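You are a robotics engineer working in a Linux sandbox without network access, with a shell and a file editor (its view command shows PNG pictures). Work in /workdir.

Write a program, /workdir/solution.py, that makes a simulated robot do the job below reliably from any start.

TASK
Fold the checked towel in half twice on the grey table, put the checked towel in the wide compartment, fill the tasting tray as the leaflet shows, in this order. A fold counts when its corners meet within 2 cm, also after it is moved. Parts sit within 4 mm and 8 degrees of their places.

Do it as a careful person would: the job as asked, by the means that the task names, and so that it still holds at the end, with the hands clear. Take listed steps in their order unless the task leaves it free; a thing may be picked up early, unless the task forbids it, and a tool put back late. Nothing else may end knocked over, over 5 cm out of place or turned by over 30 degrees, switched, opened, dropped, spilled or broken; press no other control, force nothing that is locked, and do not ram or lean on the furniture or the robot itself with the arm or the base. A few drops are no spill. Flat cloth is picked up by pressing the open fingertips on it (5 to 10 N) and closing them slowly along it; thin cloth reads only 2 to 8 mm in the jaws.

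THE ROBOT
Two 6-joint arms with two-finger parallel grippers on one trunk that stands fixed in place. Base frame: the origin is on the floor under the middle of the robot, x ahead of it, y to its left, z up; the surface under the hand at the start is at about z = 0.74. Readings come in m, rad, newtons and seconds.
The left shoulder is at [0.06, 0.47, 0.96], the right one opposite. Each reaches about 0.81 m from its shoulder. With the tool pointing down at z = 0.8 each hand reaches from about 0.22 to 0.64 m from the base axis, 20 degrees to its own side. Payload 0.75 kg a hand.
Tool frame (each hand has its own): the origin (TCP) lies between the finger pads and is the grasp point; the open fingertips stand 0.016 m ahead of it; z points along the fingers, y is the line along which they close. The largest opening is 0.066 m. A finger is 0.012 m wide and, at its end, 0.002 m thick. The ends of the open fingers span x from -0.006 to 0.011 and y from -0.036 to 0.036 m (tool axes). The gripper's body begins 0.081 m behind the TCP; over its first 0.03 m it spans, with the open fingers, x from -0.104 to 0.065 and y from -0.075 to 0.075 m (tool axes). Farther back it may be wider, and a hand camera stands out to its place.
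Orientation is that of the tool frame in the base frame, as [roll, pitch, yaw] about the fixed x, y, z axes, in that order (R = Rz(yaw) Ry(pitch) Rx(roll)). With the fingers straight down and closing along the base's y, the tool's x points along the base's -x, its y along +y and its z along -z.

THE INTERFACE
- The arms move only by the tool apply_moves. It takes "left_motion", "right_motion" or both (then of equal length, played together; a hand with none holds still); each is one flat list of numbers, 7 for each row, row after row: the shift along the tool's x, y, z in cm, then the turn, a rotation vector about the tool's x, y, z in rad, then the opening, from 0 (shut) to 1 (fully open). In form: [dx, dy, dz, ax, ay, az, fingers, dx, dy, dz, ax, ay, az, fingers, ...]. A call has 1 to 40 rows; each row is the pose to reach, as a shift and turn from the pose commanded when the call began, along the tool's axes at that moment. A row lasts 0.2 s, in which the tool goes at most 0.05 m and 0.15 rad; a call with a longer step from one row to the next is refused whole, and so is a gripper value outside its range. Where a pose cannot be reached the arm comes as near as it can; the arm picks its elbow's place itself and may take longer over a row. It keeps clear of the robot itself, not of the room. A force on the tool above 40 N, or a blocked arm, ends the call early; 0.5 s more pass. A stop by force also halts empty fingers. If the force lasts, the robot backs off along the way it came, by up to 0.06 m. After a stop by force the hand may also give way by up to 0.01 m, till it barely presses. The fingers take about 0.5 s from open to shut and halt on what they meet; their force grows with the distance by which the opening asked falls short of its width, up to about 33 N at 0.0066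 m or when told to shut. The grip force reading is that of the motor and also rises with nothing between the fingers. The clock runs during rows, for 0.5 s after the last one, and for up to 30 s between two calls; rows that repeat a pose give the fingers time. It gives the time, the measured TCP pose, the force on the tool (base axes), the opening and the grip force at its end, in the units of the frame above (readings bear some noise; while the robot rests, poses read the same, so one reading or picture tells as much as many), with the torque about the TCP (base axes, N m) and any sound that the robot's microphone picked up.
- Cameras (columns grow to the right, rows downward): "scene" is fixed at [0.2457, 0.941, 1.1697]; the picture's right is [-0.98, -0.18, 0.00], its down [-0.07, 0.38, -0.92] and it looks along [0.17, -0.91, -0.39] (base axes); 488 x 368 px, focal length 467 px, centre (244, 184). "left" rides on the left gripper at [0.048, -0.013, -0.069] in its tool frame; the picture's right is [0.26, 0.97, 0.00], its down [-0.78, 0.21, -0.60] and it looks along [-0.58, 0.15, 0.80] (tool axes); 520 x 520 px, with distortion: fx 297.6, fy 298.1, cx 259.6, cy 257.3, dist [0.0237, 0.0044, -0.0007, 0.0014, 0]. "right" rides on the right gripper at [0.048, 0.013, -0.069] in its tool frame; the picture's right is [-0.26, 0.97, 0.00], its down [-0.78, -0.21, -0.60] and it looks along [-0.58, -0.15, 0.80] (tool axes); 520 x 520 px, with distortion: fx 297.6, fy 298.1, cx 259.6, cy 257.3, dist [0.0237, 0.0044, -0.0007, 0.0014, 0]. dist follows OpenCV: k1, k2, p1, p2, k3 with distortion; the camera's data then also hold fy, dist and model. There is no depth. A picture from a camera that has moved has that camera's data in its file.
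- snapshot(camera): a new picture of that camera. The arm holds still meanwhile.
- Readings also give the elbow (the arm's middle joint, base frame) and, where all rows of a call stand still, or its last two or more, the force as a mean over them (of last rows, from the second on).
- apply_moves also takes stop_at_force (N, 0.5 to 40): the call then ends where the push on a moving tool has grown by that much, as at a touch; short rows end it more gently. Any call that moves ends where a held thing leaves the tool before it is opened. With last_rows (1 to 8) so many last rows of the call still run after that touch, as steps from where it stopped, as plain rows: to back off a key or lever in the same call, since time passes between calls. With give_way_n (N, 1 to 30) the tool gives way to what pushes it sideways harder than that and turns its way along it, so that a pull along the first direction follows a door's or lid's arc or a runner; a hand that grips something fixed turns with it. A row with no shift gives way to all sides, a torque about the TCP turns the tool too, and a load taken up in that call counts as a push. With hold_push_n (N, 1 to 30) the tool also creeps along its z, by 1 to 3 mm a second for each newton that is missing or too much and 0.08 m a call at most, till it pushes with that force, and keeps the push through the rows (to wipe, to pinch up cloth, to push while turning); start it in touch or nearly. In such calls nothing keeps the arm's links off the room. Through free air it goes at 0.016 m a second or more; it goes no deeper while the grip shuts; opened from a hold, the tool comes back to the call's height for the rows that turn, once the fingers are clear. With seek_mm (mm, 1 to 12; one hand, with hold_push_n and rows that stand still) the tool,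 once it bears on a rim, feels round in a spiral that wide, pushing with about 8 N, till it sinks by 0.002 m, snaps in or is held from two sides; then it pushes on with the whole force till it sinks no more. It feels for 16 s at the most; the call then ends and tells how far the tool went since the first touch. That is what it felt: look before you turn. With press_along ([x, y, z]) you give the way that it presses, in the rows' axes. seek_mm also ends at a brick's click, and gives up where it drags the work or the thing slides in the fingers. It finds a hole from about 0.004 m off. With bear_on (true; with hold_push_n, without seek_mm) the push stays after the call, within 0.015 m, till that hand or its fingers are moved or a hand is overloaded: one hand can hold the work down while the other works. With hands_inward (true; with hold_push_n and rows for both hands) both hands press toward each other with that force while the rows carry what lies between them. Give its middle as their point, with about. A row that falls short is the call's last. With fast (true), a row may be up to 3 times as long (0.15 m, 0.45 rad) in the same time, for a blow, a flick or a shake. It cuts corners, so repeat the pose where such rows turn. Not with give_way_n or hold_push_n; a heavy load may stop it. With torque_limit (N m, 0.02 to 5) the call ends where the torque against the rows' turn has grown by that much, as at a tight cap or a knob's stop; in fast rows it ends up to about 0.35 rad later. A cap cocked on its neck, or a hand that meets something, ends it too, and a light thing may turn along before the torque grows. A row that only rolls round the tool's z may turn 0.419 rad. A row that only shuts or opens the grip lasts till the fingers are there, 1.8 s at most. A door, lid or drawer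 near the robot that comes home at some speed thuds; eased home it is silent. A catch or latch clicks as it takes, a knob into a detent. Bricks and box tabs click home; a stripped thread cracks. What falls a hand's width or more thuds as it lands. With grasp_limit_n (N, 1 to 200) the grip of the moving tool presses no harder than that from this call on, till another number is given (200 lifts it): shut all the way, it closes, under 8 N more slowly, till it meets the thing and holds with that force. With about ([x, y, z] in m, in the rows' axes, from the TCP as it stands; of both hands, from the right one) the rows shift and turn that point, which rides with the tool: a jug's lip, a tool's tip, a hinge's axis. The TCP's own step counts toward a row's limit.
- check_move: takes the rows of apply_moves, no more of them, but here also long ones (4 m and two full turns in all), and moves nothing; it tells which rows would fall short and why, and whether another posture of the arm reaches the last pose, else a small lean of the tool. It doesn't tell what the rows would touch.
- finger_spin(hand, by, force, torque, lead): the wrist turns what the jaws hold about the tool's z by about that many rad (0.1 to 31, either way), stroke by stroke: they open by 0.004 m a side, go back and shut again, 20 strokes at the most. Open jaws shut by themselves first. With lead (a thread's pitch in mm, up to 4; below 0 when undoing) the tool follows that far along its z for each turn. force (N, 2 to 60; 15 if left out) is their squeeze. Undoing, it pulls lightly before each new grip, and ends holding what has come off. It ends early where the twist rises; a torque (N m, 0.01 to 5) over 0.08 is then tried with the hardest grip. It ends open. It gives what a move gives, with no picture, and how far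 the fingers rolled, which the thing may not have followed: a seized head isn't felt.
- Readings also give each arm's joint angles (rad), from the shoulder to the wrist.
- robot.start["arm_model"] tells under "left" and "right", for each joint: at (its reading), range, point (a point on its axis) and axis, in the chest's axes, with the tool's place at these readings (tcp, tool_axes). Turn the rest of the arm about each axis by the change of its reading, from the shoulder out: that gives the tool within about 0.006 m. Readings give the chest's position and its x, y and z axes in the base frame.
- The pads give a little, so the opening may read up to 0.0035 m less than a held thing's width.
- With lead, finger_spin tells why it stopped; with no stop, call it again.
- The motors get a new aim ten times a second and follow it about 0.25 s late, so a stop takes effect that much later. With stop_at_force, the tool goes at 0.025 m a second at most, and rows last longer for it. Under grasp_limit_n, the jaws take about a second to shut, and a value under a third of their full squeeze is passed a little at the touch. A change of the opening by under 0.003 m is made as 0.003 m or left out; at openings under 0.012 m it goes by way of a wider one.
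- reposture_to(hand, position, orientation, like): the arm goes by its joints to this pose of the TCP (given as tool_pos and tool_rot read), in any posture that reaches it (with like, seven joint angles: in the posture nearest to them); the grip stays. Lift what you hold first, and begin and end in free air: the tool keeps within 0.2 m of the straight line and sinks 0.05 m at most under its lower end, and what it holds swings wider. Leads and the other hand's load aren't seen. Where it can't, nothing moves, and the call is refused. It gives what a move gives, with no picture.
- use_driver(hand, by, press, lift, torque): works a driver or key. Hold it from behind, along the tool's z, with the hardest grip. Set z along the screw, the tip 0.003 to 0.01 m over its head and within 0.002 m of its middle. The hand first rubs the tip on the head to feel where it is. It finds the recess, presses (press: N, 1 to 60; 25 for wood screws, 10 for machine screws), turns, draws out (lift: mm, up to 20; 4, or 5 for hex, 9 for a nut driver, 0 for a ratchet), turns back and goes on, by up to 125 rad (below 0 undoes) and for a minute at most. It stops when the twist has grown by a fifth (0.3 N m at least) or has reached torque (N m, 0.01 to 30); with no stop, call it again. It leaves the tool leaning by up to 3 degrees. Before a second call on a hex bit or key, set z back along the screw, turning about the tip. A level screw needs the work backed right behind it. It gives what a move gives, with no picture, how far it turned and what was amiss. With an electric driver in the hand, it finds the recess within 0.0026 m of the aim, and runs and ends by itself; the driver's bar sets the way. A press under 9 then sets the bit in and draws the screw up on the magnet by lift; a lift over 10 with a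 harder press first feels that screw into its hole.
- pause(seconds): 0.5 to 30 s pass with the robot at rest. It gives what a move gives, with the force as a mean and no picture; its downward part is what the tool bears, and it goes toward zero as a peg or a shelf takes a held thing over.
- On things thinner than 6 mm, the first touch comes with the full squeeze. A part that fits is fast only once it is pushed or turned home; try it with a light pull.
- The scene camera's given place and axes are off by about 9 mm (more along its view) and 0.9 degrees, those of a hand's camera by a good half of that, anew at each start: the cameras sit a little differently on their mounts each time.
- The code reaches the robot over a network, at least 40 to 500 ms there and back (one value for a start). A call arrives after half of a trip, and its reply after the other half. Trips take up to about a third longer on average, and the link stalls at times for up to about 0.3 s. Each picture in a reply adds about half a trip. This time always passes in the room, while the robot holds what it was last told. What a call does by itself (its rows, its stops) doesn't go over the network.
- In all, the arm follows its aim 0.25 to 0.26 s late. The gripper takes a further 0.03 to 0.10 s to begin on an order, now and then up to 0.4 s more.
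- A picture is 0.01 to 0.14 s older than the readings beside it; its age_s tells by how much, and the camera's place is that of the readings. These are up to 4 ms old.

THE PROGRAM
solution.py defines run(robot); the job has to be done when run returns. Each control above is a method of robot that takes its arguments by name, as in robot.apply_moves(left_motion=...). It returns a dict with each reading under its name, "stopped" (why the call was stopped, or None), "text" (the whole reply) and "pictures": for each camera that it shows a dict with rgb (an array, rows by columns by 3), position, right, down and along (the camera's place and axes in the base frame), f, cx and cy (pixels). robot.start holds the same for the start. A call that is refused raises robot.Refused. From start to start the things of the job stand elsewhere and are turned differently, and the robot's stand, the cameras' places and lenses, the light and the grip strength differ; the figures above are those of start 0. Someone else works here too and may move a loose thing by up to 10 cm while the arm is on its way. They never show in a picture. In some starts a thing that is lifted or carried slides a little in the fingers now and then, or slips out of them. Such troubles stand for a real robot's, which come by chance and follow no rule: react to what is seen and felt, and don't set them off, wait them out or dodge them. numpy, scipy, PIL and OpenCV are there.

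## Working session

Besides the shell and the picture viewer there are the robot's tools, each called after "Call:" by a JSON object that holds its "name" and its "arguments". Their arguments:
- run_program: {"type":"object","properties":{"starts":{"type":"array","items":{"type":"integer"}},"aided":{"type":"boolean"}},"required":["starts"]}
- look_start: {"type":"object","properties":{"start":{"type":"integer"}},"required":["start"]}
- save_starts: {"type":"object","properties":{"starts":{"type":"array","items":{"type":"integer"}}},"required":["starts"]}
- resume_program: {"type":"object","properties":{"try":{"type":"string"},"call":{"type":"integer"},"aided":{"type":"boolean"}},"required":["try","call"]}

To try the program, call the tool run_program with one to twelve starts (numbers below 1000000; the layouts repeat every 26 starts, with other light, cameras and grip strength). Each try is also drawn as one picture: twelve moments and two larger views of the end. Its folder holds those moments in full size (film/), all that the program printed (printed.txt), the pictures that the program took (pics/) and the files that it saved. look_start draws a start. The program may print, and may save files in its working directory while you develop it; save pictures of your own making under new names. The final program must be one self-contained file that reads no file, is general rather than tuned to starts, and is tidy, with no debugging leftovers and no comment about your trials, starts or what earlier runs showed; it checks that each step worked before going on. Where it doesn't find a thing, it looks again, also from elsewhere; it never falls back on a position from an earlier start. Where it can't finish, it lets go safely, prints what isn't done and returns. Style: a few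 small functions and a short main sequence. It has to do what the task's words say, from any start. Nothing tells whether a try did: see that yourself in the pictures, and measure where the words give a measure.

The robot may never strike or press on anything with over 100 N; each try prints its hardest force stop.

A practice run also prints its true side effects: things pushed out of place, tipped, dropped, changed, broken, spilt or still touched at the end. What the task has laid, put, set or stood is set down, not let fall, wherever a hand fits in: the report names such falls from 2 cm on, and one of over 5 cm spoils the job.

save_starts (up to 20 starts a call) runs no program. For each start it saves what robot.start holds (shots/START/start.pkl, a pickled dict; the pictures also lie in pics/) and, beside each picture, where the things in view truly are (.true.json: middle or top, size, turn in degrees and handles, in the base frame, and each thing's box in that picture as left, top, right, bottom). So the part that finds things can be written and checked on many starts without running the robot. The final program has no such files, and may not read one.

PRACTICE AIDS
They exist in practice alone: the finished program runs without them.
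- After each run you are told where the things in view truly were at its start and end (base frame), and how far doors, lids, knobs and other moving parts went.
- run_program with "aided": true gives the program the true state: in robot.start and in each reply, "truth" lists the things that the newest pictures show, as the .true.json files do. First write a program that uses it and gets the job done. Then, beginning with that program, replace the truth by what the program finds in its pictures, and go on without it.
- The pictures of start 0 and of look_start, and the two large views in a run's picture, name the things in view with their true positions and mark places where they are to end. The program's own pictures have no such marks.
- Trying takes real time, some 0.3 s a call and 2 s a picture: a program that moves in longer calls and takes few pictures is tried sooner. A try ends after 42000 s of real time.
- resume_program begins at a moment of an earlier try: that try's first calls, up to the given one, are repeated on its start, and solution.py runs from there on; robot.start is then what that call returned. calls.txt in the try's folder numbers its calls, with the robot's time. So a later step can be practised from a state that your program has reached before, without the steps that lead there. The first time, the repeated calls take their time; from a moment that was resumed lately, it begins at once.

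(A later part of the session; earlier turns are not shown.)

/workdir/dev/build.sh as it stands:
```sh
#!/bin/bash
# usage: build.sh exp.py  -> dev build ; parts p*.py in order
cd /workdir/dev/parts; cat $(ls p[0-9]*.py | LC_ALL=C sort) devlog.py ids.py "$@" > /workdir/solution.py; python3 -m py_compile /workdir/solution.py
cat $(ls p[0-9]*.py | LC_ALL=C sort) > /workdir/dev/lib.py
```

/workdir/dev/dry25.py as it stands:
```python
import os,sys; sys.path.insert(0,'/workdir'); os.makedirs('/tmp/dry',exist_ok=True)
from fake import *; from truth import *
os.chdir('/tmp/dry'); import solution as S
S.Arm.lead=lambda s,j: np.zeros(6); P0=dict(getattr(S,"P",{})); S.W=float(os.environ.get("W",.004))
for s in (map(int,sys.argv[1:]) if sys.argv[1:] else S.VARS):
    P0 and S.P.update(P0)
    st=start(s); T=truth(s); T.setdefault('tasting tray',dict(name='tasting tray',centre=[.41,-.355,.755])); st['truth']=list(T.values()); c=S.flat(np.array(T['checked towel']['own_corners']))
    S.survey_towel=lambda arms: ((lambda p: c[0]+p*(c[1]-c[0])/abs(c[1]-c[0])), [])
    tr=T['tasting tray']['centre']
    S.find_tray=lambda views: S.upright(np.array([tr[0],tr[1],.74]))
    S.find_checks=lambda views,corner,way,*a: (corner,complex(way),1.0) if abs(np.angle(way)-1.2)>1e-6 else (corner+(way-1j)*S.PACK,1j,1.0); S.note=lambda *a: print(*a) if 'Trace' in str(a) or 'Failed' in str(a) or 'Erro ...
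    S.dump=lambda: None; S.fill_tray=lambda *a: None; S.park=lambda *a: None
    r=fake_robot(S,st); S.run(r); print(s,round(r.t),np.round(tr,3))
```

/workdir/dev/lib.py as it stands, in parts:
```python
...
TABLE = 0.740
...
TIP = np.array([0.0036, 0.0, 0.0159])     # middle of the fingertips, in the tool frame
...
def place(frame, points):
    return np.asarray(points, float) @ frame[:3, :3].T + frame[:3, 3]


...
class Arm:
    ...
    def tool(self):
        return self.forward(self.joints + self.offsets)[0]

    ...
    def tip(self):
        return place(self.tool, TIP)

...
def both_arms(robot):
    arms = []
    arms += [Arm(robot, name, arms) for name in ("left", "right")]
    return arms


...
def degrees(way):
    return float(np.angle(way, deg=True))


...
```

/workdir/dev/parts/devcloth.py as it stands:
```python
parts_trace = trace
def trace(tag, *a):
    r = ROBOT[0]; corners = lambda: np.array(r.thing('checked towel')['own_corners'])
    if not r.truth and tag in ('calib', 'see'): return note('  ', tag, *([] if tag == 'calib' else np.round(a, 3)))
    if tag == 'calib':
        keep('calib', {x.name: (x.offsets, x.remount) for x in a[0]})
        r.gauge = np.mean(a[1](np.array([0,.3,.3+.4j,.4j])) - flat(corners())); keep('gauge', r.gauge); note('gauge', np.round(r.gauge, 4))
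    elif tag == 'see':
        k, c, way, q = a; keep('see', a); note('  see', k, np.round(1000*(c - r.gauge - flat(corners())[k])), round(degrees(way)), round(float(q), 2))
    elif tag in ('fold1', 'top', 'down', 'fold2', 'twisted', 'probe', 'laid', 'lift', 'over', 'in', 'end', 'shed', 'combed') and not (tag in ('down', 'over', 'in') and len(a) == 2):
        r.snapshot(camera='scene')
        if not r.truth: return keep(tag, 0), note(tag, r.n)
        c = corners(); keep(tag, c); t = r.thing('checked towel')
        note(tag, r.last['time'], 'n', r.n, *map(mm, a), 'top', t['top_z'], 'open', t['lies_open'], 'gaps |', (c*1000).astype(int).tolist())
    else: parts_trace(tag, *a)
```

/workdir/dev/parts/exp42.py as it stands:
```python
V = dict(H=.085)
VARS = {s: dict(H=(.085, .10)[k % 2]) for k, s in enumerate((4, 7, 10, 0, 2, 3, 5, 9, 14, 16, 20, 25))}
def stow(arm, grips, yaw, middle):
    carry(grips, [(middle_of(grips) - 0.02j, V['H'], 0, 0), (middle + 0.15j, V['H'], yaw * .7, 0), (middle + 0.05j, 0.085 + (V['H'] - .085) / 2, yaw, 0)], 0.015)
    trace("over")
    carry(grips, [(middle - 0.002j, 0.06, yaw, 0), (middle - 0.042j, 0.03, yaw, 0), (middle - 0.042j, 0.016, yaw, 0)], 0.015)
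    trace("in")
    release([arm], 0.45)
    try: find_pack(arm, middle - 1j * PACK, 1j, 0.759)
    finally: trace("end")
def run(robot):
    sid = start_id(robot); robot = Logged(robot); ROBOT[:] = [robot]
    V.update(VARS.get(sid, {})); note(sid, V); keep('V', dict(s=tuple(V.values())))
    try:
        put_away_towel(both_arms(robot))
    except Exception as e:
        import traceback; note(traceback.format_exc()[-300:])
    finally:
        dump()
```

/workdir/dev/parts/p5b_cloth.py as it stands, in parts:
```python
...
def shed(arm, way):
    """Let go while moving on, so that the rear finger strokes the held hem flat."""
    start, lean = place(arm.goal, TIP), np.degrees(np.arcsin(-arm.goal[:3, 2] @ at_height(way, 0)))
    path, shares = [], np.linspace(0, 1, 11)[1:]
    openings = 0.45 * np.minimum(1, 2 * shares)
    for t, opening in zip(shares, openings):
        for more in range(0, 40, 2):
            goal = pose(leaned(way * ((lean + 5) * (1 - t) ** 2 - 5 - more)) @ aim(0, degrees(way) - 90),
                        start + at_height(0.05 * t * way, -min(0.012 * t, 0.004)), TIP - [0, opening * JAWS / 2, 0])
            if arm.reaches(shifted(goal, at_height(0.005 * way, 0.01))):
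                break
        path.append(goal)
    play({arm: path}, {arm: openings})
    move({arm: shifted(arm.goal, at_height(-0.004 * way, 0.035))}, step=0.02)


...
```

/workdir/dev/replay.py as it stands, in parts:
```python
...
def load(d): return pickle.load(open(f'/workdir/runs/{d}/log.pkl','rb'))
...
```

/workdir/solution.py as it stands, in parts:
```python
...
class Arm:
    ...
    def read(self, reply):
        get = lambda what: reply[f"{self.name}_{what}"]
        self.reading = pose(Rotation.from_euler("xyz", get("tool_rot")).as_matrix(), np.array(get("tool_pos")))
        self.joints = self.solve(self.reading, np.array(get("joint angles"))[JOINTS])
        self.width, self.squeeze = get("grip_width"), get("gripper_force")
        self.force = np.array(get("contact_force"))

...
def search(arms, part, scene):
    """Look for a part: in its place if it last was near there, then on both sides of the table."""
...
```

```bash
cd /workdir/dev && cat > fy.py <<'E'
"""flip: y errors vs what the program can see"""
import sys,glob,pickle,re,ast,numpy as np
T=[]
for run in sys.argv[1:]:
  for d in sorted(glob.glob(f'../runs/{run}_start*')):
    t=open(d+'/out.txt').read(); src=open(d+'/solution.py').read(); flap=float(re.search(r'flap = ([\d.]+)',src)[1])
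    if t.count('\ntop ')!=1 or 'fold2' not in t: continue
    C=lambda k: np.array(ast.literal_eval(re.search(r'\n'+k+r' .*\| (\[\[.*\]\])',t)[1]))
    h=re.search(r'hang \d+ \[(\S+), (\S+)\] (\S+) (\S+)',t); s2=complex(re.search(r'see 2 \(?([^ )]*)\)?',t)[1]); dn=ast.literal_eval(re.search(r'down \S+ n \d+ (\[.*?\])',t)[1])
    top,down,f=C('top'),C('down'),C('fold2'); v=float(h[2]); 
    T.append((f[1,1]-f[2,1]+1e3*(flap-.0575),'%s %2s v %4.1f slant %4.1f see %2.0f dn %4.1f %4.1f | hangz %3d %3d | down c0 %3d,%2d c1 %3d,%2d | c2 moved %2d %2d | fin c0 %3.0f c1 %3.0f'%(run,d.split('start')[1],v,float(h[3]),s2.imag,dn[1],dn[2],top[0,2]-900,top[1,2]-900,down[0,1]-down[2,1],down[0,2]-740,down[1,1]-down[2,1],down[1,2]-740,down[2,1]-top[2,1],f[2,1]-down[2,1],f[0,1]-f[2,1]+1e3*(flap-.0575),f[1,1]-f[2,1]+1e3*(flap-.0575))))
T.sort()
for _,s in T[:6]+T[6:-16:5]+T[-16:]: print(s)
print(len(T))
E
python3 fy.py 037 038 040 041 042
```

```text
037  9 v 30.5 slant -1.0 see  2 dn  0.8  2.0 | hangz  -9  -6 | down c0 -97,17 c1 -81,37 | c2 moved  1 -1 | fin c0 -14 c1 -24
037 20 v 32.5 slant -1.0 see  1 dn  0.9  0.8 | hangz  -5  -3 | down c0 -90,24 c1 -78,27 | c2 moved  0  0 | fin c0 -14 c1 -14
041  7 v 35.0 slant -2.0 see -0 dn  1.0 -1.3 | hangz  10  28 | down c0 -97,19 c1 -73,40 | c2 moved  1  0 | fin c0 -34 c1 -14
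037 16 v 32.5 slant -1.0 see  2 dn  1.4 -0.1 | hangz  -5   0 | down c0 -95,17 c1 -87,30 | c2 moved  0  0 | fin c0 -14 c1 -14
040 33 v 31.0 slant -2.0 see  1 dn -0.0 -0.3 | hangz  -9  -8 | down c0 -90, 8 c1 -87,26 | c2 moved  1  0 | fin c0 -12 c1 -13
040 54 v 32.5 slant -1.0 see -0 dn -0.9  1.0 | hangz  -4   1 | down c0 -89, 8 c1 -87,18 | c2 moved  0  0 | fin c0 -15 c1 -13
037 21 v 30.5 slant -1.0 see  1 dn -0.1  1.5 | hangz  -2  -3 | down c0 -93,16 c1 -88,25 | c2 moved  0  0 | fin c0 -14 c1 -12
042  3 v 30.5 slant -1.0 see  1 dn  1.1  3.1 | hangz  -3  -7 | down c0 -94,11 c1 -90,27 | c2 moved  1  2 | fin c0 -11 c1 -11
040 29 v 32.5 slant -1.0 see  4 dn -0.3  1.6 | hangz   1   2 | down c0 -88,17 c1 -86,26 | c2 moved  0  1 | fin c0 -14 c1 -10
041 34 v 32.5 slant -1.0 see  2 dn  1.4  1.9 | hangz  -1  -3 | down c0 -90, 9 c1 -89,16 | c2 moved  0  0 | fin c0 -11 c1  -9
041 15 v 32.5 slant -1.0 see  2 dn  0.7  1.3 | hangz   1   7 | down c0 -84, 9 c1 -80,22 | c2 moved  0  2 | fin c0  -8 c1  -8
038 22 v 30.5 slant -1.0 see  2 dn  1.3  2.5 | hangz  -4  -8 | down c0 -92, 8 c1 -90,24 | c2 moved  0  0 | fin c0  -8 c1  -7
042  5 v 30.5 slant -1.0 see  3 dn -0.1  2.5 | hangz  -5  -7 | down c0 -90, 8 c1 -89,15 | c2 moved  1  4 | fin c0  -9 c1  -7
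040 31 v 30.5 slant -1.0 see  4 dn -0.1  2.1 | hangz  -6  -7 | down c0 -85, 8 c1 -86,10 | c2 moved  1  0 | fin c0 -10 c1  -6
042 14 v 32.5 slant -1.0 see  1 dn  0.1  1.8 | hangz  -2  -1 | down c0 -89,14 c1 -87,19 | c2 moved  1  0 | fin c0  -3 c1  -6
042 25 v 32.5 slant -1.0 see  1 dn  0.0  2.1 | hangz -13 -12 | down c0 -93, 8 c1 -91,23 | c2 moved  0  3 | fin c0  -4 c1  -6
037  2 v 32.5 slant -1.0 see  0 dn  1.8  2.4 | hangz  -1  -2 | down c0 -82, 9 c1 -79,11 | c2 moved  0  0 | fin c0  -8 c1  -6
038 13 v 30.5 slant -1.0 see  3 dn  1.5  2.2 | hangz  -9  -8 | down c0 -88, 8 c1 -87,16 | c2 moved  1  0 | fin c0  -2 c1  -5
040 32 v 32.5 slant -1.0 see  1 dn -0.5  1.0 | hangz  -4  -6 | down c0 -90,10 c1 -86,17 | c2 moved  1 20 | fin c0   4 c1  -5
038  1 v 30.5 slant -1.0 see  3 dn  0.4  2.9 | hangz  -4   2 | down c0 -76, 9 c1 -76,12 | c2 moved  0  8 | fin c0  -9 c1  -4
040 30 v 30.5 slant -1.0 see  4 dn  0.4  0.0 | hangz  -6  -4 | down c0 -88, 9 c1 -86,21 | c2 moved  1 23 | fin c0   8 c1  -4
041  6 v 32.5 slant -1.0 see  2 dn  1.3  2.8 | hangz  -6  -6 | down c0 -83,12 c1 -76,19 | c2 moved  0  4 | fin c0  -9 c1  -4
041 36 v 30.5 slant -1.0 see  4 dn  1.2  2.6 | hangz  -6  -8 | down c0 -87, 8 c1 -86, 9 | c2 moved  1  0 | fin c0  -3 c1  -4
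038 10 v 33.0 slant -2.0 see  4 dn  1.2  1.1 | hangz  -6  -1 | down c0 -83, 7 c1 -82,20 | c2 moved  0  0 | fin c0  -4 c1  -3
038 15 v 39.7 slant  4.0 see  3 dn  0.8  0.9 | hangz  -2  -2 | down c0 -90,13 c1 -89,23 | c2 moved  0 15 | fin c0   2 c1  -3
041  4 v 30.5 slant -1.0 see  5 dn  0.4  0.2 | hangz  -3  -5 | down c0 -81, 8 c1 -83,10 | c2 moved  0  4 | fin c0  -4 c1  -2
042  4 v 30.5 slant -1.0 see  6 dn  1.0  0.4 | hangz  -8 -10 | down c0 -88, 7 c1 -87,14 | c2 moved  0  5 | fin c0  -6 c1  -2
038 23 v 32.5 slant -1.0 see  3 dn  2.5  2.1 | hangz  -4  -4 | down c0 -83, 8 c1 -81,17 | c2 moved  1 13 | fin c0  10 c1  -1
041 10 v 48.9 slant  2.0 see  2 dn  0.9  3.4 | hangz   6   3 | down c0 -86,11 c1 -85,11 | c2 moved  0  0 | fin c0 -12 c1   2
042  9 v 30.5 slant -1.0 see  1 dn  0.6  1.9 | hangz  -6  -7 | down c0 -93,11 c1 -88,25 | c2 moved  0 18 | fin c0  11 c1   9
60
```

```bash
cd /workdir/dev && cat > sh.py <<'E'
"""shed heights vs drag"""
import sys,glob,pickle,re,numpy as np
from lib import *
class R:
    def __init__(s,st): s.start=st
T=[]
for run in sys.argv[1:]:
  for d in sorted(glob.glob(f'../runs/{run}_start*')):
    log=pickle.load(open(d+'/log.pkl','rb')); arms=both_arms(R(log[0][1])); right=arms[1]; K={}; seq=[]; after=[]
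    flap=float(re.search(r'flap = ([\d.]+)',open(d+'/solution.py').read())[1])
    for e in log[1:]:
        if e[0]=='keep':
            K.setdefault(e[1],e[2])
            if e[1]=='calib': right.offsets,right.remount=e[2]['right']
            continue
        if 'right_tool_pos' in e[2]: right.read(e[2])
        if e[0]=='apply_moves' and 'fold1' in K and 'fold2' not in K: (after if 'down' in K else seq).append((e,right.tool.copy(),right.width,right.force.copy(),right.joints.copy()))
    ks=[k for k,q in enumerate(seq) if q[0][1].get('hold_push_n')]
    if len(ks)!=1 or 'fold2' not in K: continue
    k=ks[0]; F=lambda q:place(q[1],[TIP+[0,q[2]/2,0],TIP-[0,q[2]/2,0]]); low=lambda q:1e3*(F(q)[:,2].min()-TABLE)
    rear=lambda q:1e3*(min(F(q),key=lambda p:p[1])[2]-TABLE); front=lambda q:1e3*(max(F(q),key=lambda p:p[1])[2]-TABLE)
    f=K['fold2']*1e3; dn=K['down']*1e3; a=after[0]; tip=place(a[1],TIP)
    T.append((f[2,1]-dn[2,1],'%s %2s pressed %4.1f shut %4.1f | down %4.1f end rear %4.1f front %4.1f | rel shut %4.1f | Fz %5.1f Fy %5.1f tilt %4.1f x %.2f| moved %3.0f c0 %3.0f c1 %3.0f top %.0f'%(run,d.split('start')[1],low(seq[k]),low(seq[k+1]),low(seq[-1]),rear(a),front(a),rear(a)-low(seq[k+1]),a[3][2],a[3][1],np.degrees(np.arcsin(a[1][0,2])),tip[0],f[2,1]-dn[2,1],f[0,1]-f[2,1]+1e3*(flap-.0575),f[1,1]-f[2,1]+1e3*(flap-.0575),f[0,2]-740),rear(a),rear(a)-low(seq[k+1]),rear(a)-low(seq[k]),low(seq[-1]),f[0,1]-f[2,1]+1e3*(flap-.0575),f[1,1]-f[2,1]+1e3*(flap-.0575)))
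T.sort(key=lambda t:t[2])
for t in T[:22]+T[22:-4:4]+T[-4:]: print(t[1])
A=np.array([[t[0],*t[2:]] for t in T]); print(len(A)); print(np.corrcoef(A.T).round(2))
E
python3 sh.py 037 038 040 041 042
```

```text
040 56 pressed  0.3 shut  1.1 | down 14.9 end rear  8.0 front 10.4 | rel shut  7.0 | Fz   1.3 Fy -12.3 tilt -0.3 x 0.35| moved   7 c0 -10 c1  -7 top 5
038  8 pressed  0.6 shut  1.0 | down 13.9 end rear  8.2 front 10.4 | rel shut  7.2 | Fz   1.7 Fy -11.2 tilt -0.1 x 0.35| moved   0 c0 -10 c1  -9 top 6
038 12 pressed -0.2 shut  0.9 | down 13.6 end rear  8.7 front 11.1 | rel shut  7.8 | Fz   1.4 Fy -10.4 tilt  0.1 x 0.35| moved   9 c0 -13 c1 -11 top 7
040 32 pressed  1.0 shut  1.4 | down 14.9 end rear  8.7 front 16.3 | rel shut  7.3 | Fz  -4.9 Fy  17.2 tilt -0.1 x 0.45| moved  20 c0   4 c1  -5 top 9
041 37 pressed  0.5 shut  0.9 | down 13.9 end rear  8.8 front 11.3 | rel shut  7.9 | Fz   3.0 Fy -11.3 tilt -0.0 x 0.35| moved   0 c0 -11 c1  -6 top 6
042 25 pressed  0.9 shut  1.7 | down 16.1 end rear  9.1 front 17.7 | rel shut  7.4 | Fz   2.4 Fy -13.7 tilt  0.4 x 0.46| moved   3 c0  -4 c1  -6 top 7
040 30 pressed  0.9 shut  1.1 | down 13.8 end rear  9.2 front 11.5 | rel shut  8.1 | Fz   2.6 Fy -12.9 tilt -0.1 x 0.35| moved  23 c0   8 c1  -4 top 5
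041 30 pressed  1.1 shut  1.3 | down 14.4 end rear  9.2 front 11.7 | rel shut  7.9 | Fz   1.5 Fy -12.5 tilt -0.1 x 0.34| moved   7 c0  -9 c1  -7 top 6
042  7 pressed  0.2 shut  0.9 | down 14.4 end rear  9.3 front 11.7 | rel shut  8.4 | Fz   1.9 Fy -10.6 tilt -0.0 x 0.34| moved   0 c0 -14 c1 -12 top 7
040 65 pressed  1.7 shut  2.2 | down 14.7 end rear  9.4 front 12.8 | rel shut  7.2 | Fz  -4.7 Fy  17.0 tilt  0.1 x 0.40| moved   0 c0  -8 c1  -7 top 5
041 38 pressed  0.8 shut  1.1 | down 14.1 end rear  9.6 front 12.1 | rel shut  8.5 | Fz   2.1 Fy -10.6 tilt -0.3 x 0.35| moved  22 c0  -5 c1  -8 top 6
041  4 pressed  0.7 shut  1.3 | down 14.0 end rear  9.6 front 12.1 | rel shut  8.4 | Fz   2.4 Fy  -7.7 tilt -0.1 x 0.35| moved   4 c0  -4 c1  -2 top 6
040 33 pressed  0.9 shut  1.2 | down 13.6 end rear  9.6 front 12.2 | rel shut  8.5 | Fz   2.2 Fy -10.7 tilt -0.3 x 0.34| moved   0 c0 -12 c1 -13 top 6
041 10 pressed  1.5 shut  2.4 | down 17.2 end rear  9.7 front 12.1 | rel shut  7.3 | Fz   2.9 Fy -12.1 tilt -0.1 x 0.38| moved   0 c0 -12 c1   2 top 6
042  2 pressed  0.8 shut  0.8 | down 13.8 end rear  9.7 front 12.3 | rel shut  8.9 | Fz   1.4 Fy -10.3 tilt  0.2 x 0.34| moved   0 c0 -11 c1 -11 top 6
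041 35 pressed  1.5 shut  2.2 | down 15.3 end rear  9.7 front 12.1 | rel shut  7.5 | Fz   2.3 Fy  -9.4 tilt -0.1 x 0.41| moved   0 c0 -10 c1  -8 top 6
038 19 pressed  0.3 shut  1.3 | down 14.6 end rear  9.8 front 17.5 | rel shut  8.5 | Fz  -5.9 Fy  17.0 tilt  0.1 x 0.44| moved   6 c0 -10 c1 -11 top 7
037  0 pressed  0.7 shut  1.3 | down 14.5 end rear  9.8 front 12.4 | rel shut  8.6 | Fz   2.0 Fy -11.5 tilt  0.0 x 0.34| moved   0 c0 -10 c1  -8 top 6
038 15 pressed  0.7 shut  1.4 | down 14.6 end rear  9.8 front 12.3 | rel shut  8.4 | Fz   3.2 Fy -12.6 tilt  0.1 x 0.35| moved  15 c0   2 c1  -3 top 8
038 17 pressed  0.7 shut  1.7 | down 15.1 end rear  9.9 front 12.4 | rel shut  8.2 | Fz   2.4 Fy -12.0 tilt -0.1 x 0.41| moved   0 c0 -12 c1 -10 top 6
042  0 pressed  1.4 shut  2.6 | down 16.2 end rear  9.9 front 12.4 | rel shut  7.3 | Fz   2.4 Fy  -4.5 tilt -0.4 x 0.34| moved   1 c0 -11 c1  -7 top 6
040 67 pressed  1.2 shut  1.9 | down 16.2 end rear 10.0 front 12.5 | rel shut  8.1 | Fz   2.4 Fy -12.7 tilt -0.1 x 0.34| moved   0 c0 -11 c1  -9 top 6
038  6 pressed  1.6 shut  2.0 | down 15.3 end rear 10.0 front 17.7 | rel shut  8.0 | Fz   2.8 Fy -13.6 tilt -0.1 x 0.46| moved  12 c0  -7 c1  -8 top 11
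041  7 pressed -0.2 shut  0.7 | down 12.6 end rear 10.3 front 12.9 | rel shut  9.6 | Fz   2.1 Fy  -9.6 tilt  0.5 x 0.34| moved   0 c0 -34 c1 -14 top 14
037 16 pressed  1.6 shut  2.6 | down 13.7 end rear 10.4 front 12.9 | rel shut  7.8 | Fz   2.5 Fy  -9.5 tilt  0.0 x 0.35| moved   0 c0 -14 c1 -14 top 6
042  9 pressed  1.7 shut  2.3 | down 15.7 end rear 10.5 front 12.9 | rel shut  8.2 | Fz   1.2 Fy  -9.8 tilt -0.3 x 0.40| moved  18 c0  11 c1   9 top 4
042 20 pressed  1.4 shut  2.1 | down 15.1 end rear 10.7 front 13.2 | rel shut  8.6 | Fz   2.2 Fy -11.4 tilt  0.2 x 0.36| moved   3 c0 -12 c1 -11 top 6
041  6 pressed  1.9 shut  2.7 | down 16.6 end rear 10.9 front 17.4 | rel shut  8.1 | Fz   1.9 Fy -14.5 tilt  0.2 x 0.45| moved   4 c0  -9 c1  -4 top 7
042  5 pressed  2.1 shut  2.6 | down 16.2 end rear 11.1 front 13.7 | rel shut  8.5 | Fz   1.4 Fy -12.4 tilt -0.2 x 0.41| moved   4 c0  -9 c1  -7 top 5
038 22 pressed  2.2 shut  3.0 | down 16.3 end rear 11.4 front 14.1 | rel shut  8.4 | Fz   1.5 Fy -12.4 tilt -0.1 x 0.35| moved   0 c0  -8 c1  -7 top 5
041 39 pressed  3.0 shut  3.2 | down 16.7 end rear 11.9 front 14.4 | rel shut  8.7 | Fz   1.8 Fy -15.2 tilt -0.0 x 0.40| moved   0 c0 -11 c1  -6 top 6
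037 18 pressed  2.0 shut  3.1 | down 16.1 end rear 12.2 front 14.7 | rel shut  9.2 | Fz   1.8 Fy -12.8 tilt  0.0 x 0.35| moved   2 c0  -8 c1  -6 top 6
038  1 pressed  2.8 shut  3.6 | down 16.8 end rear 12.2 front 14.9 | rel shut  8.7 | Fz   1.8 Fy -10.9 tilt -0.4 x 0.34| moved   8 c0  -9 c1  -4 top 5
037  5 pressed  2.0 shut  2.4 | down 16.6 end rear 13.2 front 15.6 | rel shut 10.8 | Fz   2.3 Fy -13.7 tilt  0.0 x 0.41| moved   0 c0 -10 c1  -8 top 6
038 13 pressed  2.5 shut  3.3 | down 16.0 end rear 14.3 front 17.8 | rel shut 11.0 | Fz  -3.2 Fy  11.3 tilt -0.3 x 0.41| moved   0 c0  -2 c1  -5 top 8
60
[[ 1.   -0.3  -0.25 -0.27 -0.13  0.64  0.4 ]
 [-0.3   1.    0.78  0.79  0.51 -0.06 -0.05]
 [-0.25  0.78  1.    0.93  0.   -0.18 -0.2 ]
 [-0.27  0.79  0.93  1.    0.07 -0.21 -0.17]
 [-0.13  0.51  0.    0.07  1.    0.22  0.29]
 [ 0.64 -0.06 -0.18 -0.21  0.22  1.    0.68]
 [ 0.4  -0.05 -0.2  -0.17  0.29  0.68  1.  ]]
```

```bash
cd /workdir/dev && sed -i 's/-min(0.012 \* t, 0.004))/-min(0.012 * t, 0.002))/' parts/p5b_cloth.py && grep -n "min(0.012" parts/p5b_cloth.py && sed -e 's/^V = dict(H=.085)/V = dict(H=.07)/' -e 's/^VARS = .*/VARS = {}/' -e "s/0.085 + (V\['H'\] - .085) \/ 2/.078/" parts/exp42.py > parts/exp43.py && head -5 parts/exp43.py && ./build.sh devcloth.py exp43.py && timeout 500 python3 dry25.py 4 25 2>&1 | tail
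```

```text
127:                        start + at_height(0.05 * t * way, -min(0.012 * t, 0.002)), TIP - [0, opening * JAWS / 2, 0])
V = dict(H=.07)
VARS = {}
def stow(arm, grips, yaw, middle):
    carry(grips, [(middle_of(grips) - 0.02j, V['H'], 0, 0), (middle + 0.15j, V['H'], yaw * .7, 0), (middle + 0.05j, .078, yaw, 0)], 0.015)
    trace("over")
4 102 [ 0.41  -0.355  0.755]
25 102 [ 0.51  -0.355  0.755]
```

Call:
{"name": "run_program", "arguments": {"starts": [1,2,6,8,9,11,12,15,17,19,21,23], "aided": true}}

```text
start 1: the program ran to its end; ended at 150 s after 85 calls; force stops 0; side effects: none; picture: runs/043_start1/film.png
truly, at the start (base frame, m): checked towel middle [0.48, 0.02, 0.741], its own corners [[0.328, -0.19, 0.741], [0.629, -0.183, 0.741], [0.625, 0.22, 0.741], [0.324, 0.213, 0.742]], 100% lying open; grey table top [0.585, -0.05, 0.74], turned -90.0 degrees; wide compartment top [0.41, -0.396, 0.748], turned -90.0 degrees; honey pot middle [0.614, 0.449, 0.77], turned -18.0 degrees; honey dipper middle [0.644, 0.265, 0.803], turned -70.0 degrees; pot lid middle [0.452, 0.298, 0.753], turned -119.0 degrees; pale honey jar middle [0.333, 0.37, 0.765], turned 72.0 degrees; amber honey jar middle [0.756, 0.31, 0.765], turned 130.0 degrees; dark honey jar middle [0.284, 0.282, 0.765], turned 132.0 degrees; tasting tray middle [0.41, -0.355, 0.755], turned -90.0 degrees; folded teal t-shirt middle [0.44, 1.047, 0.771], turned -89.0 degrees
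truly, at the end (base frame, m): checked towel middle [0.402, -0.404, 0.753], its own corners [[0.308, -0.334, 0.755], [0.304, -0.327, 0.751], [0.298, -0.342, 0.75], [0.304, -0.35, 0.749]], 27% lying open; grey table top [0.585, -0.05, 0.74], turned -90.0 degrees; wide compartment top [0.41, -0.396, 0.748], turned -90.0 degrees; honey pot middle [0.614, 0.449, 0.77], turned -18.0 degrees; honey dipper middle [0.644, 0.265, 0.803], turned -70.0 degrees; pot lid middle [0.452, 0.298, 0.753], turned -119.0 degrees; pale honey jar middle [0.333, 0.37, 0.765], turned 72.0 degrees; amber honey jar middle [0.756, 0.31, 0.765], turned 130.0 degrees; dark honey jar middle [0.284, 0.282, 0.765], turned 132.0 degrees; tasting tray middle [0.41, -0.355, 0.755], turned -90.0 degrees; dipper stand middle [0.644, 0.265, 0.755], turned -70.0 degrees

start 2: the program ran to its end; ended at 145 s after 81 calls; force stops 0; side effects: none; picture: runs/043_start2/film.png
truly, at the start (base frame, m): checked towel middle [0.42, 0.031, 0.741], its own corners [[0.262, -0.174, 0.741], [0.563, -0.177, 0.741], [0.572, 0.226, 0.741], [0.27, 0.229, 0.742]], 100% lying open; grey table top [0.585, -0.05, 0.74], turned -90.0 degrees; wide compartment top [0.41, -0.396, 0.748], turned -90.0 degrees; honey pot middle [0.365, 0.304, 0.77], turned -171.0 degrees; honey dipper middle [0.666, 0.231, 0.803], turned -117.0 degrees; pot lid middle [0.309, 0.447, 0.753], turned 61.0 degrees; pale honey jar middle [0.483, 0.307, 0.765], turned 149.0 degrees; amber honey jar middle [0.667, 0.34, 0.765], turned 56.0 degrees; dark honey jar middle [0.457, 0.492, 0.765], turned 52.0 degrees; tasting tray middle [0.41, -0.355, 0.755], turned -90.0 degrees; folded teal t-shirt middle [0.44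, 1.047, 0.771], turned -89.0 degrees; folded teal t-shirt middle [0.432, 1.05, 0.75], turned -91.0 degrees
truly, at the end (base frame, m): checked towel middle [0.401, -0.398, 0.756], its own corners [[0.313, -0.333, 0.756], [0.31, -0.329, 0.752], [0.298, -0.327, 0.749], [0.307, -0.324, 0.749]], 26% lying open; grey table top [0.585, -0.05, 0.74], turned -90.0 degrees; wide compartment top [0.41, -0.396, 0.748], turned -90.0 degrees; honey pot middle [0.365, 0.304, 0.77], turned -171.0 degrees; honey dipper middle [0.666, 0.231, 0.803], turned -117.0 degrees; pot lid middle [0.309, 0.447, 0.753], turned 61.0 degrees; pale honey jar middle [0.483, 0.307, 0.765], turned 149.0 degrees; amber honey jar middle [0.667, 0.34, 0.765], turned 56.0 degrees; dark honey jar middle [0.457, 0.492, 0.765], turned 52.0 degrees; tasting tray middle [0.41, -0.355, 0.755], turned -90.0 degrees; dipper stand middle [0.666, 0.231, 0.755], turned -117.0 degrees

start 6: the program ran to its end; ended at 138 s after 85 calls; force stops 0; side effects: none; picture: runs/043_start6/film.png
truly, at the start (base frame, m): checked towel middle [0.556, 0.013, 0.741], its own corners [[0.4, -0.194, 0.741], [0.701, -0.193, 0.741], [0.706, 0.209, 0.741], [0.404, 0.209, 0.742]], 100% lying open; grey table top [0.685, -0.05, 0.74], turned -90.0 degrees; wide compartment top [0.51, -0.396, 0.748], turned -90.0 degrees; honey pot middle [0.712, 0.362, 0.77], turned -171.0 degrees; honey dipper middle [0.719, 0.259, 0.803], turned -101.0 degrees; pot lid middle [0.537, 0.307, 0.753], turned -68.0 degrees; pale honey jar middle [0.455, 0.451, 0.765], turned -21.0 degrees; amber honey jar middle [0.452, 0.299, 0.765], turned -83.0 degrees; dark honey jar middle [0.384, 0.385, 0.765], turned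 -101.0 degrees; tasting tray middle [0.51, -0.355, 0.755], turned -90.0 degrees
truly, at the end (base frame, m): checked towel middle [0.503, -0.398, 0.754], its own corners [[0.413, -0.322, 0.755], [0.415, -0.315, 0.751], [0.41, -0.319, 0.75], [0.418, -0.321, 0.749]], 26% lying open; grey table top [0.685, -0.05, 0.74], turned -90.0 degrees; wide compartment top [0.51, -0.396, 0.748], turned -90.0 degrees; honey pot middle [0.712, 0.362, 0.77], turned -171.0 degrees; honey dipper middle [0.719, 0.259, 0.803], turned -101.0 degrees; pot lid middle [0.537, 0.307, 0.753], turned -68.0 degrees; pale honey jar middle [0.455, 0.451, 0.765], turned -21.0 degrees; amber honey jar middle [0.452, 0.299, 0.765], turned -83.0 degrees; dark honey jar middle [0.384, 0.385, 0.765], turned -101.0 degrees; tasting tray middle [0.51, -0.355, 0.755], turned -90.0 degrees; dipper stand middle [0.719, 0.259, 0.755], turned -101.0 degrees; tray leaflet middle [0.866, -0.03, 0.873], turned -73.0 degrees

start 8: the program ran to its end; ended at 131 s after 82 calls; force stops 0; side effects: none; picture: runs/043_start8/film.png
truly, at the start (base frame, m): checked towel middle [0.38, 0.028, 0.741], its own corners [[0.225, -0.179, 0.741], [0.526, -0.177, 0.741], [0.529, 0.225, 0.741], [0.227, 0.223, 0.742]], 100% lying open; grey table top [0.585, -0.05, 0.74], turned -90.0 degrees; wide compartment top [0.41, -0.396, 0.748], turned -90.0 degrees; honey pot middle [0.63, 0.374, 0.77], turned 82.0 degrees; honey dipper middle [0.668, 0.259, 0.803], turned -72.0 degrees; pot lid middle [0.385, 0.382, 0.753], turned -141.0 degrees; pale honey jar middle [0.503, 0.323, 0.765], turned 35.0 degrees; amber honey jar middle [0.291, 0.337, 0.765], turned -97.0 degrees; dark honey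 jar middle [0.299, 0.424, 0.765], turned 160.0 degrees; tasting tray middle [0.41, -0.355, 0.755], turned -90.0 degrees; folded teal t-shirt middle [0.44, 1.047, 0.771], turned -89.0 degrees; folded teal t-shirt middle [0.432, 1.05, 0.75], turned -91.0 degrees
truly, at the end (base frame, m): checked towel middle [0.404, -0.395, 0.755], its own corners [[0.319, -0.318, 0.754], [0.319, -0.311, 0.752], [0.307, -0.32, 0.751], [0.314, -0.324, 0.749]], 26% lying open; grey table top [0.585, -0.05, 0.74], turned -90.0 degrees; wide compartment top [0.41, -0.396, 0.748], turned -90.0 degrees; honey pot middle [0.63, 0.374, 0.77], turned 82.0 degrees; pot lid middle [0.385, 0.382, 0.753], turned -141.0 degrees; pale honey jar middle [0.503, 0.323, 0.765], turned 35.0 degrees; amber honey jar middle [0.291, 0.337, 0.765], turned -97.0 degrees; dark honey jar middle [0.299, 0.424, 0.765], turned 160.0 degrees; tasting tray middle [0.41, -0.355, 0.755], turned -90.0 degrees

start 9: the program ran to its end; ended at 171 s after 84 calls; force stops 0; side effects: none; picture: runs/043_start9/film.png
truly, at the start (base frame, m): checked towel middle [0.492, 0.026, 0.741], its own corners [[0.342, -0.185, 0.741], [0.644, -0.175, 0.741], [0.635, 0.227, 0.741], [0.334, 0.217, 0.742]], 100% lying open; grey table top [0.635, -0.05, 0.74], turned -90.0 degrees; wide compartment top [0.46, -0.396, 0.748], turned -90.0 degrees; honey pot middle [0.457, 0.305, 0.77], turned 117.0 degrees; honey dipper middle [0.745, 0.237, 0.803], turned -91.0 degrees; pot lid middle [0.557, 0.351, 0.753], turned 171.0 degrees; pale honey jar middle [0.63, 0.435, 0.765], turned 59.0 degrees; amber honey jar middle [0.382, 0.456, 0.765], turned -79.0 degrees; dark honey jar middle [0.334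, 0.383, 0.765], turned -154.0 degrees; tasting tray middle [0.46, -0.355, 0.755], turned -90.0 degrees; dipper stand middle [0.745, 0.237, 0.755], turned -91.0 degrees
truly, at the end (base frame, m): checked towel middle [0.451, -0.407, 0.756], its own corners [[0.364, -0.338, 0.756], [0.361, -0.332, 0.752], [0.352, -0.334, 0.75], [0.359, -0.339, 0.749]], 24% lying open; grey table top [0.635, -0.05, 0.74], turned -90.0 degrees; wide compartment top [0.46, -0.396, 0.748], turned -90.0 degrees; honey pot middle [0.457, 0.305, 0.77], turned 117.0 degrees; honey dipper middle [0.745, 0.237, 0.803], turned -91.0 degrees; pot lid middle [0.557, 0.351, 0.753], turned 171.0 degrees; pale honey jar middle [0.63, 0.435, 0.765], turned 59.0 degrees; amber honey jar middle [0.382, 0.456, 0.765], turned -79.0 degrees; dark honey jar middle [0.334, 0.383, 0.765], turned -154.0 degrees; tasting tray middle [0.46, -0.355, 0.755], turned -90.0 degrees; dipper stand middle [0.745, 0.237, 0.755], turned -91.0 degrees; tray leaflet middle [0.782, -0.237, 0.873], turned -83.0 degrees

start 11: the program ran to its end; ended at 137 s after 85 calls; force stops 0; side effects: none; picture: runs/043_start11/film.png
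truly, at the start (base frame, m): checked towel middle [0.427, 0.018, 0.741], its own corners [[0.266, -0.185, 0.741], [0.568, -0.191, 0.741], [0.581, 0.211, 0.741], [0.28, 0.217, 0.742]], 100% lying open; grey table top [0.585, -0.05, 0.74], turned -90.0 degrees; wide compartment top [0.41, -0.396, 0.748], turned -90.0 degrees; honey pot middle [0.707, 0.265, 0.77], turned 35.0 degrees; honey dipper middle [0.589, 0.307, 0.803], turned -94.0 degrees; pot lid middle [0.451, 0.29, 0.753], turned -8.0 degrees; pale honey jar middle [0.381, 0.463, 0.765], turned -114.0 degrees; amber honey jar middle [0.36, 0.35, 0.765], turned 134.0 degrees; dark honey jar middle [0.257, 0.417, 0.765], turned 152.0 degrees; dipper stand middle [0.589, 0.307, 0.755], turned -94.0 degrees; tasting tray middle [0.41, -0.355, 0.755], turned -90.0 degrees; tray leaflet middle [0.73, -0.164, 0.873], turned -95.0 degrees
truly, at the end (base frame, m): checked towel middle [0.404, -0.396, 0.756], its own corners [[0.312, -0.327, 0.754], [0.308, -0.321, 0.751], [0.302, -0.327, 0.75], [0.308, -0.336, 0.749]], 25% lying open; grey table top [0.585, -0.05, 0.74], turned -90.0 degrees; wide compartment top [0.41, -0.396, 0.748], turned -90.0 degrees; honey pot middle [0.707, 0.265, 0.77], turned 35.0 degrees; honey dipper middle [0.589, 0.307, 0.803], turned -94.0 degrees; pot lid middle [0.451, 0.29, 0.753], turned -8.0 degrees; pale honey jar middle [0.381, 0.463, 0.765], turned -114.0 degrees; amber honey jar middle [0.36, 0.35, 0.765], turned 134.0 degrees; dark honey jar middle [0.257, 0.417, 0.765], turned 152.0 degrees; tasting tray middle [0.41, -0.355, 0.755], turned -90.0 degrees; dipper stand middle [0.589, 0.307, 0.755], turned -94.0 degrees; tray leaflet middle [0.73, -0.164, 0.873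], turned -95.0 degrees

start 12: the program ran to its end; ended at 133 s after 83 calls; force stops 0; side effects: none; picture: runs/043_start12/film.png
truly, at the start (base frame, m): checked towel middle [0.43, 0.017, 0.741], its own corners [[0.268, -0.185, 0.741], [0.569, -0.193, 0.741], [0.585, 0.209, 0.741], [0.284, 0.217, 0.742]], 100% lying open; grey table top [0.585, -0.05, 0.74], turned -90.0 degrees; wide compartment top [0.41, -0.396, 0.748], turned -90.0 degrees; honey pot middle [0.705, 0.286, 0.77], turned -153.0 degrees; honey dipper middle [0.655, 0.168, 0.803], turned -121.0 degrees; pot lid middle [0.473, 0.356, 0.753], turned 59.0 degrees; pale honey jar middle [0.351, 0.438, 0.765], turned 7.0 degrees; amber honey jar middle [0.562, 0.395, 0.765], turned -128.0 degrees; dark honey jar middle [0.337, 0.318, 0.765], turned -52.0 degrees; tasting tray middle [0.41, -0.355, 0.755], turned -90.0 degrees; dipper stand middle [0.655, 0.168, 0.755], turned -121.0 degrees
truly, at the end (base frame, m): checked towel middle [0.4, -0.395, 0.756], its own corners [[0.306, -0.33, 0.754], [0.305, -0.32, 0.751], [0.298, -0.327, 0.751], [0.307, -0.326, 0.749]], 25% lying open; grey table top [0.585, -0.05, 0.74], turned -90.0 degrees; wide compartment top [0.41, -0.396, 0.748], turned -90.0 degrees; honey pot middle [0.705, 0.286, 0.77], turned -153.0 degrees; honey dipper middle [0.655, 0.168, 0.803], turned -121.0 degrees; pot lid middle [0.473, 0.356, 0.753], turned 59.0 degrees; pale honey jar middle [0.351, 0.438, 0.765], turned 7.0 degrees; amber honey jar middle [0.562, 0.395, 0.765], turned -128.0 degrees; dark honey jar middle [0.337, 0.318, 0.765], turned -52.0 degrees; tasting tray middle [0.41, -0.355, 0.755], turned -90.0 degrees; dipper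 stand middle [0.655, 0.168, 0.755], turned -121.0 degrees; tray leaflet middle [0.756, -0.189, 0.873], turned -91.0 degrees

start 15: the program ran to its end; ended at 141 s after 83 calls; force stops 0; side effects: none; picture: runs/043_start15/film.png
truly, at the start (base frame, m): checked towel middle [0.42, 0.031, 0.741], its own corners [[0.262, -0.174, 0.741], [0.563, -0.177, 0.741], [0.572, 0.226, 0.741], [0.27, 0.229, 0.742]], 100% lying open; grey table top [0.585, -0.05, 0.74], turned -90.0 degrees; wide compartment top [0.41, -0.396, 0.748], turned -90.0 degrees; honey pot middle [0.497, 0.292, 0.77], turned 97.0 degrees; honey dipper middle [0.697, 0.149, 0.803], turned -92.0 degrees; pot lid middle [0.33, 0.325, 0.753], turned -164.0 degrees; pale honey jar middle [0.675, 0.376, 0.765], turned 8.0 degrees; amber honey jar middle [0.401, 0.475, 0.765], turned -90.0 degrees; dark honey jar middle [0.289, 0.435, 0.765], turned 162.0 degrees; dipper stand middle [0.697, 0.149, 0.755], turned -92.0 degrees; tasting tray middle [0.41, -0.355, 0.755], turned -90.0 degrees
truly, at the end (base frame, m): checked towel middle [0.405, -0.392, 0.757], its own corners [[0.315, -0.32, 0.755], [0.312, -0.312, 0.754], [0.31, -0.317, 0.75], [0.318, -0.325, 0.749]], 25% lying open; grey table top [0.585, -0.05, 0.74], turned -90.0 degrees; wide compartment top [0.41, -0.396, 0.748], turned -90.0 degrees; honey pot middle [0.497, 0.292, 0.77], turned 97.0 degrees; pot lid middle [0.33, 0.325, 0.753], turned -164.0 degrees; pale honey jar middle [0.675, 0.376, 0.765], turned 8.0 degrees; amber honey jar middle [0.401, 0.475, 0.765], turned -90.0 degrees; dark honey jar middle [0.289, 0.435, 0.765], turned 162.0 degrees; tasting tray middle [0.41, -0.355, 0.755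], turned -90.0 degrees; tray leaflet middle [0.739, -0.207, 0.873], turned -92.0 degrees

start 17: the program ran to its end; ended at 140 s after 84 calls; force stops 0; side effects: none; picture: runs/043_start17/film.png
truly, at the start (base frame, m): checked towel middle [0.484, -0.037, 0.741], its own corners [[0.326, -0.243, 0.741], [0.628, -0.244, 0.741], [0.635, 0.158, 0.741], [0.334, 0.16, 0.742]], 100% lying open; grey table top [0.635, -0.1, 0.74], turned -90.0 degrees; wide compartment top [0.46, -0.446, 0.748], turned -90.0 degrees; honey pot middle [0.521, 0.413, 0.77], turned -81.0 degrees; honey dipper middle [0.683, 0.183, 0.803], turned -72.0 degrees; pot lid middle [0.527, 0.272, 0.753], turned -164.0 degrees; pale honey jar middle [0.408, 0.313, 0.765], turned 177.0 degrees; amber honey jar middle [0.334, 0.268, 0.765], turned 162.0 degrees; dark honey jar middle [0.689, 0.263, 0.765], turned -5.0 degrees; folded teal t-shirt middle [0.49, 0.997, 0.771], turned -89.0 degrees; tasting tray middle [0.46, -0.405, 0.755], turned -90.0 degrees; folded teal t-shirt middle [0.482, 1.0, 0.75], turned -91.0 degrees
truly, at the end (base frame, m): checked towel middle [0.449, -0.447, 0.754], its own corners [[0.359, -0.375, 0.754], [0.359, -0.365, 0.751], [0.353, -0.371, 0.751], [0.36, -0.375, 0.749]], 26% lying open; grey table top [0.635, -0.1, 0.74], turned -90.0 degrees; wide compartment top [0.46, -0.446, 0.748], turned -90.0 degrees; honey pot middle [0.521, 0.413, 0.77], turned -81.0 degrees; honey dipper middle [0.683, 0.183, 0.803], turned -72.0 degrees; pot lid middle [0.527, 0.272, 0.753], turned -164.0 degrees; amber honey jar middle [0.334, 0.268, 0.765], turned 162.0 degrees; dark honey jar middle [0.689, 0.263, 0.765], turned -5.0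 degrees; tasting tray middle [0.46, -0.405, 0.755], turned -90.0 degrees; dipper stand middle [0.683, 0.183, 0.755], turned -72.0 degrees; tray leaflet middle [0.813, -0.201, 0.873], turned -70.0 degrees

start 19: the program ran to its end; ended at 141 s after 86 calls; force stops 0; side effects: none; picture: runs/043_start19/film.png
truly, at the start (base frame, m): checked towel middle [0.503, 0.022, 0.741], its own corners [[0.34, -0.179, 0.741], [0.641, -0.189, 0.741], [0.659, 0.214, 0.741], [0.358, 0.223, 0.742]], 100% lying open; grey table top [0.685, -0.05, 0.74], turned -90.0 degrees; wide compartment top [0.51, -0.396, 0.748], turned -90.0 degrees; honey pot middle [0.368, 0.444, 0.77], turned -122.0 degrees; honey dipper middle [0.713, 0.193, 0.803], turned -105.0 degrees; pot lid middle [0.696, 0.387, 0.753], turned -136.0 degrees; pale honey jar middle [0.472, 0.427, 0.765], turned 177.0 degrees; amber honey jar middle [0.375, 0.267, 0.765], turned 135.0 degrees; dark honey jar middle [0.473, 0.288, 0.765], turned 29.0 degrees; dipper stand middle [0.713, 0.193, 0.755], turned -105.0 degrees
truly, at the end (base frame, m): checked towel middle [0.504, -0.396, 0.755], its own corners [[0.418, -0.318, 0.755], [0.419, -0.314, 0.752], [0.41, -0.319, 0.751], [0.416, -0.32, 0.749]], 25% lying open; grey table top [0.685, -0.05, 0.74], turned -90.0 degrees; wide compartment top [0.51, -0.396, 0.748], turned -90.0 degrees; honey pot middle [0.368, 0.444, 0.77], turned -122.0 degrees; honey dipper middle [0.713, 0.193, 0.803], turned -105.0 degrees; pot lid middle [0.696, 0.387, 0.753], turned -136.0 degrees; pale honey jar middle [0.472, 0.427, 0.765], turned 177.0 degrees; amber honey jar middle [0.375, 0.267, 0.765], turned 135.0 degrees; dark honey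 jar middle [0.473, 0.288, 0.765], turned 29.0 degrees; tasting tray middle [0.51, -0.355, 0.755], turned -90.0 degrees; dipper stand middle [0.713, 0.193, 0.755], turned -105.0 degrees; tray leaflet middle [0.833, -0.1, 0.873], turned -95.0 degrees

start 21: the program ran to its end; ended at 173 s after 83 calls; force stops 1, the hardest at 43 N; side effects: none; picture: runs/043_start21/film.png
truly, at the start (base frame, m): checked towel middle [0.488, 0.016, 0.741], its own corners [[0.332, -0.191, 0.741], [0.634, -0.19, 0.741], [0.637, 0.213, 0.741], [0.336, 0.212, 0.742]], 100% lying open; grey table top [0.635, -0.05, 0.74], turned -90.0 degrees; wide compartment top [0.46, -0.396, 0.748], turned -90.0 degrees; honey pot middle [0.498, 0.334, 0.77], turned -106.0 degrees; honey dipper middle [0.666, 0.155, 0.803], turned -90.0 degrees; pot lid middle [0.505, 0.437, 0.753], turned -142.0 degrees; pale honey jar middle [0.311, 0.408, 0.765], turned -96.0 degrees; amber honey jar middle [0.394, 0.298, 0.765], turned 17.0 degrees; dark honey jar middle [0.414, 0.485, 0.765], turned -13.0 degrees; tasting tray middle [0.46, -0.355, 0.755], turned -90.0 degrees; dipper stand middle [0.666, 0.155, 0.755], turned -90.0 degrees
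truly, at the end (base frame, m): checked towel middle [0.446, -0.408, 0.755], its own corners [[0.356, -0.342, 0.753], [0.349, -0.344, 0.751], [0.345, -0.348, 0.751], [0.349, -0.347, 0.749]], 25% lying open; grey table top [0.635, -0.05, 0.74], turned -90.0 degrees; wide compartment top [0.46, -0.396, 0.748], turned -90.0 degrees; honey pot middle [0.498, 0.334, 0.77], turned -106.0 degrees; honey dipper middle [0.666, 0.155, 0.803], turned -90.0 degrees; pot lid middle [0.505, 0.437, 0.753], turned -142.0 degrees; pale honey jar middle [0.311, 0.408, 0.765], turned -96.0 degrees; amber honey jar middle [0.394, 0.298, 0.765], turned 17.0 degrees; dark honey jar middle [0.414, 0.485, 0.765], turned -13.0 degrees; tasting tray middle [0.46, -0.355, 0.755], turned -90.0 degrees; dipper stand middle [0.666, 0.155, 0.755], turned -90.0 degrees

start 23: the program ran to its end; ended at 131 s after 82 calls; force stops 0; side effects: none; picture: runs/043_start23/film.png
truly, at the start (base frame, m): checked towel middle [0.453, 0.015, 0.741], its own corners [[0.293, -0.189, 0.741], [0.595, -0.194, 0.741], [0.606, 0.209, 0.741], [0.305, 0.214, 0.742]], 100% lying open; grey table top [0.585, -0.05, 0.74], turned -90.0 degrees; wide compartment top [0.41, -0.396, 0.748], turned -90.0 degrees; honey pot middle [0.395, 0.306, 0.77], turned 70.0 degrees; honey dipper middle [0.638, 0.308, 0.803], turned -99.0 degrees; pot lid middle [0.519, 0.385, 0.753], turned -43.0 degrees; pale honey jar middle [0.682, 0.172, 0.765], turned 170.0 degrees; amber honey jar middle [0.512, 0.279, 0.765], turned -84.0 degrees; dark honey jar middle [0.285, 0.299, 0.765], turned 34.0 degrees; tasting tray middle [0.41, -0.355, 0.755], turned -90.0 degrees; dipper stand middle [0.638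, 0.308, 0.755], turned -99.0 degrees
truly, at the end (base frame, m): checked towel middle [0.405, -0.399, 0.753], its own corners [[0.312, -0.329, 0.754], [0.31, -0.318, 0.752], [0.311, -0.322, 0.75], [0.318, -0.326, 0.749]], 27% lying open; grey table top [0.585, -0.05, 0.74], turned -90.0 degrees; wide compartment top [0.41, -0.396, 0.748], turned -90.0 degrees; honey pot middle [0.395, 0.306, 0.77], turned 70.0 degrees; honey dipper middle [0.638, 0.308, 0.803], turned -99.0 degrees; pale honey jar middle [0.682, 0.172, 0.765], turned 170.0 degrees; dark honey jar middle [0.285, 0.299, 0.765], turned 34.0 degrees; tasting tray middle [0.41, -0.355, 0.755], turned -90.0 degrees; dipper stand middle [0.638, 0.308, 0.755], turned -99.0 degrees
```

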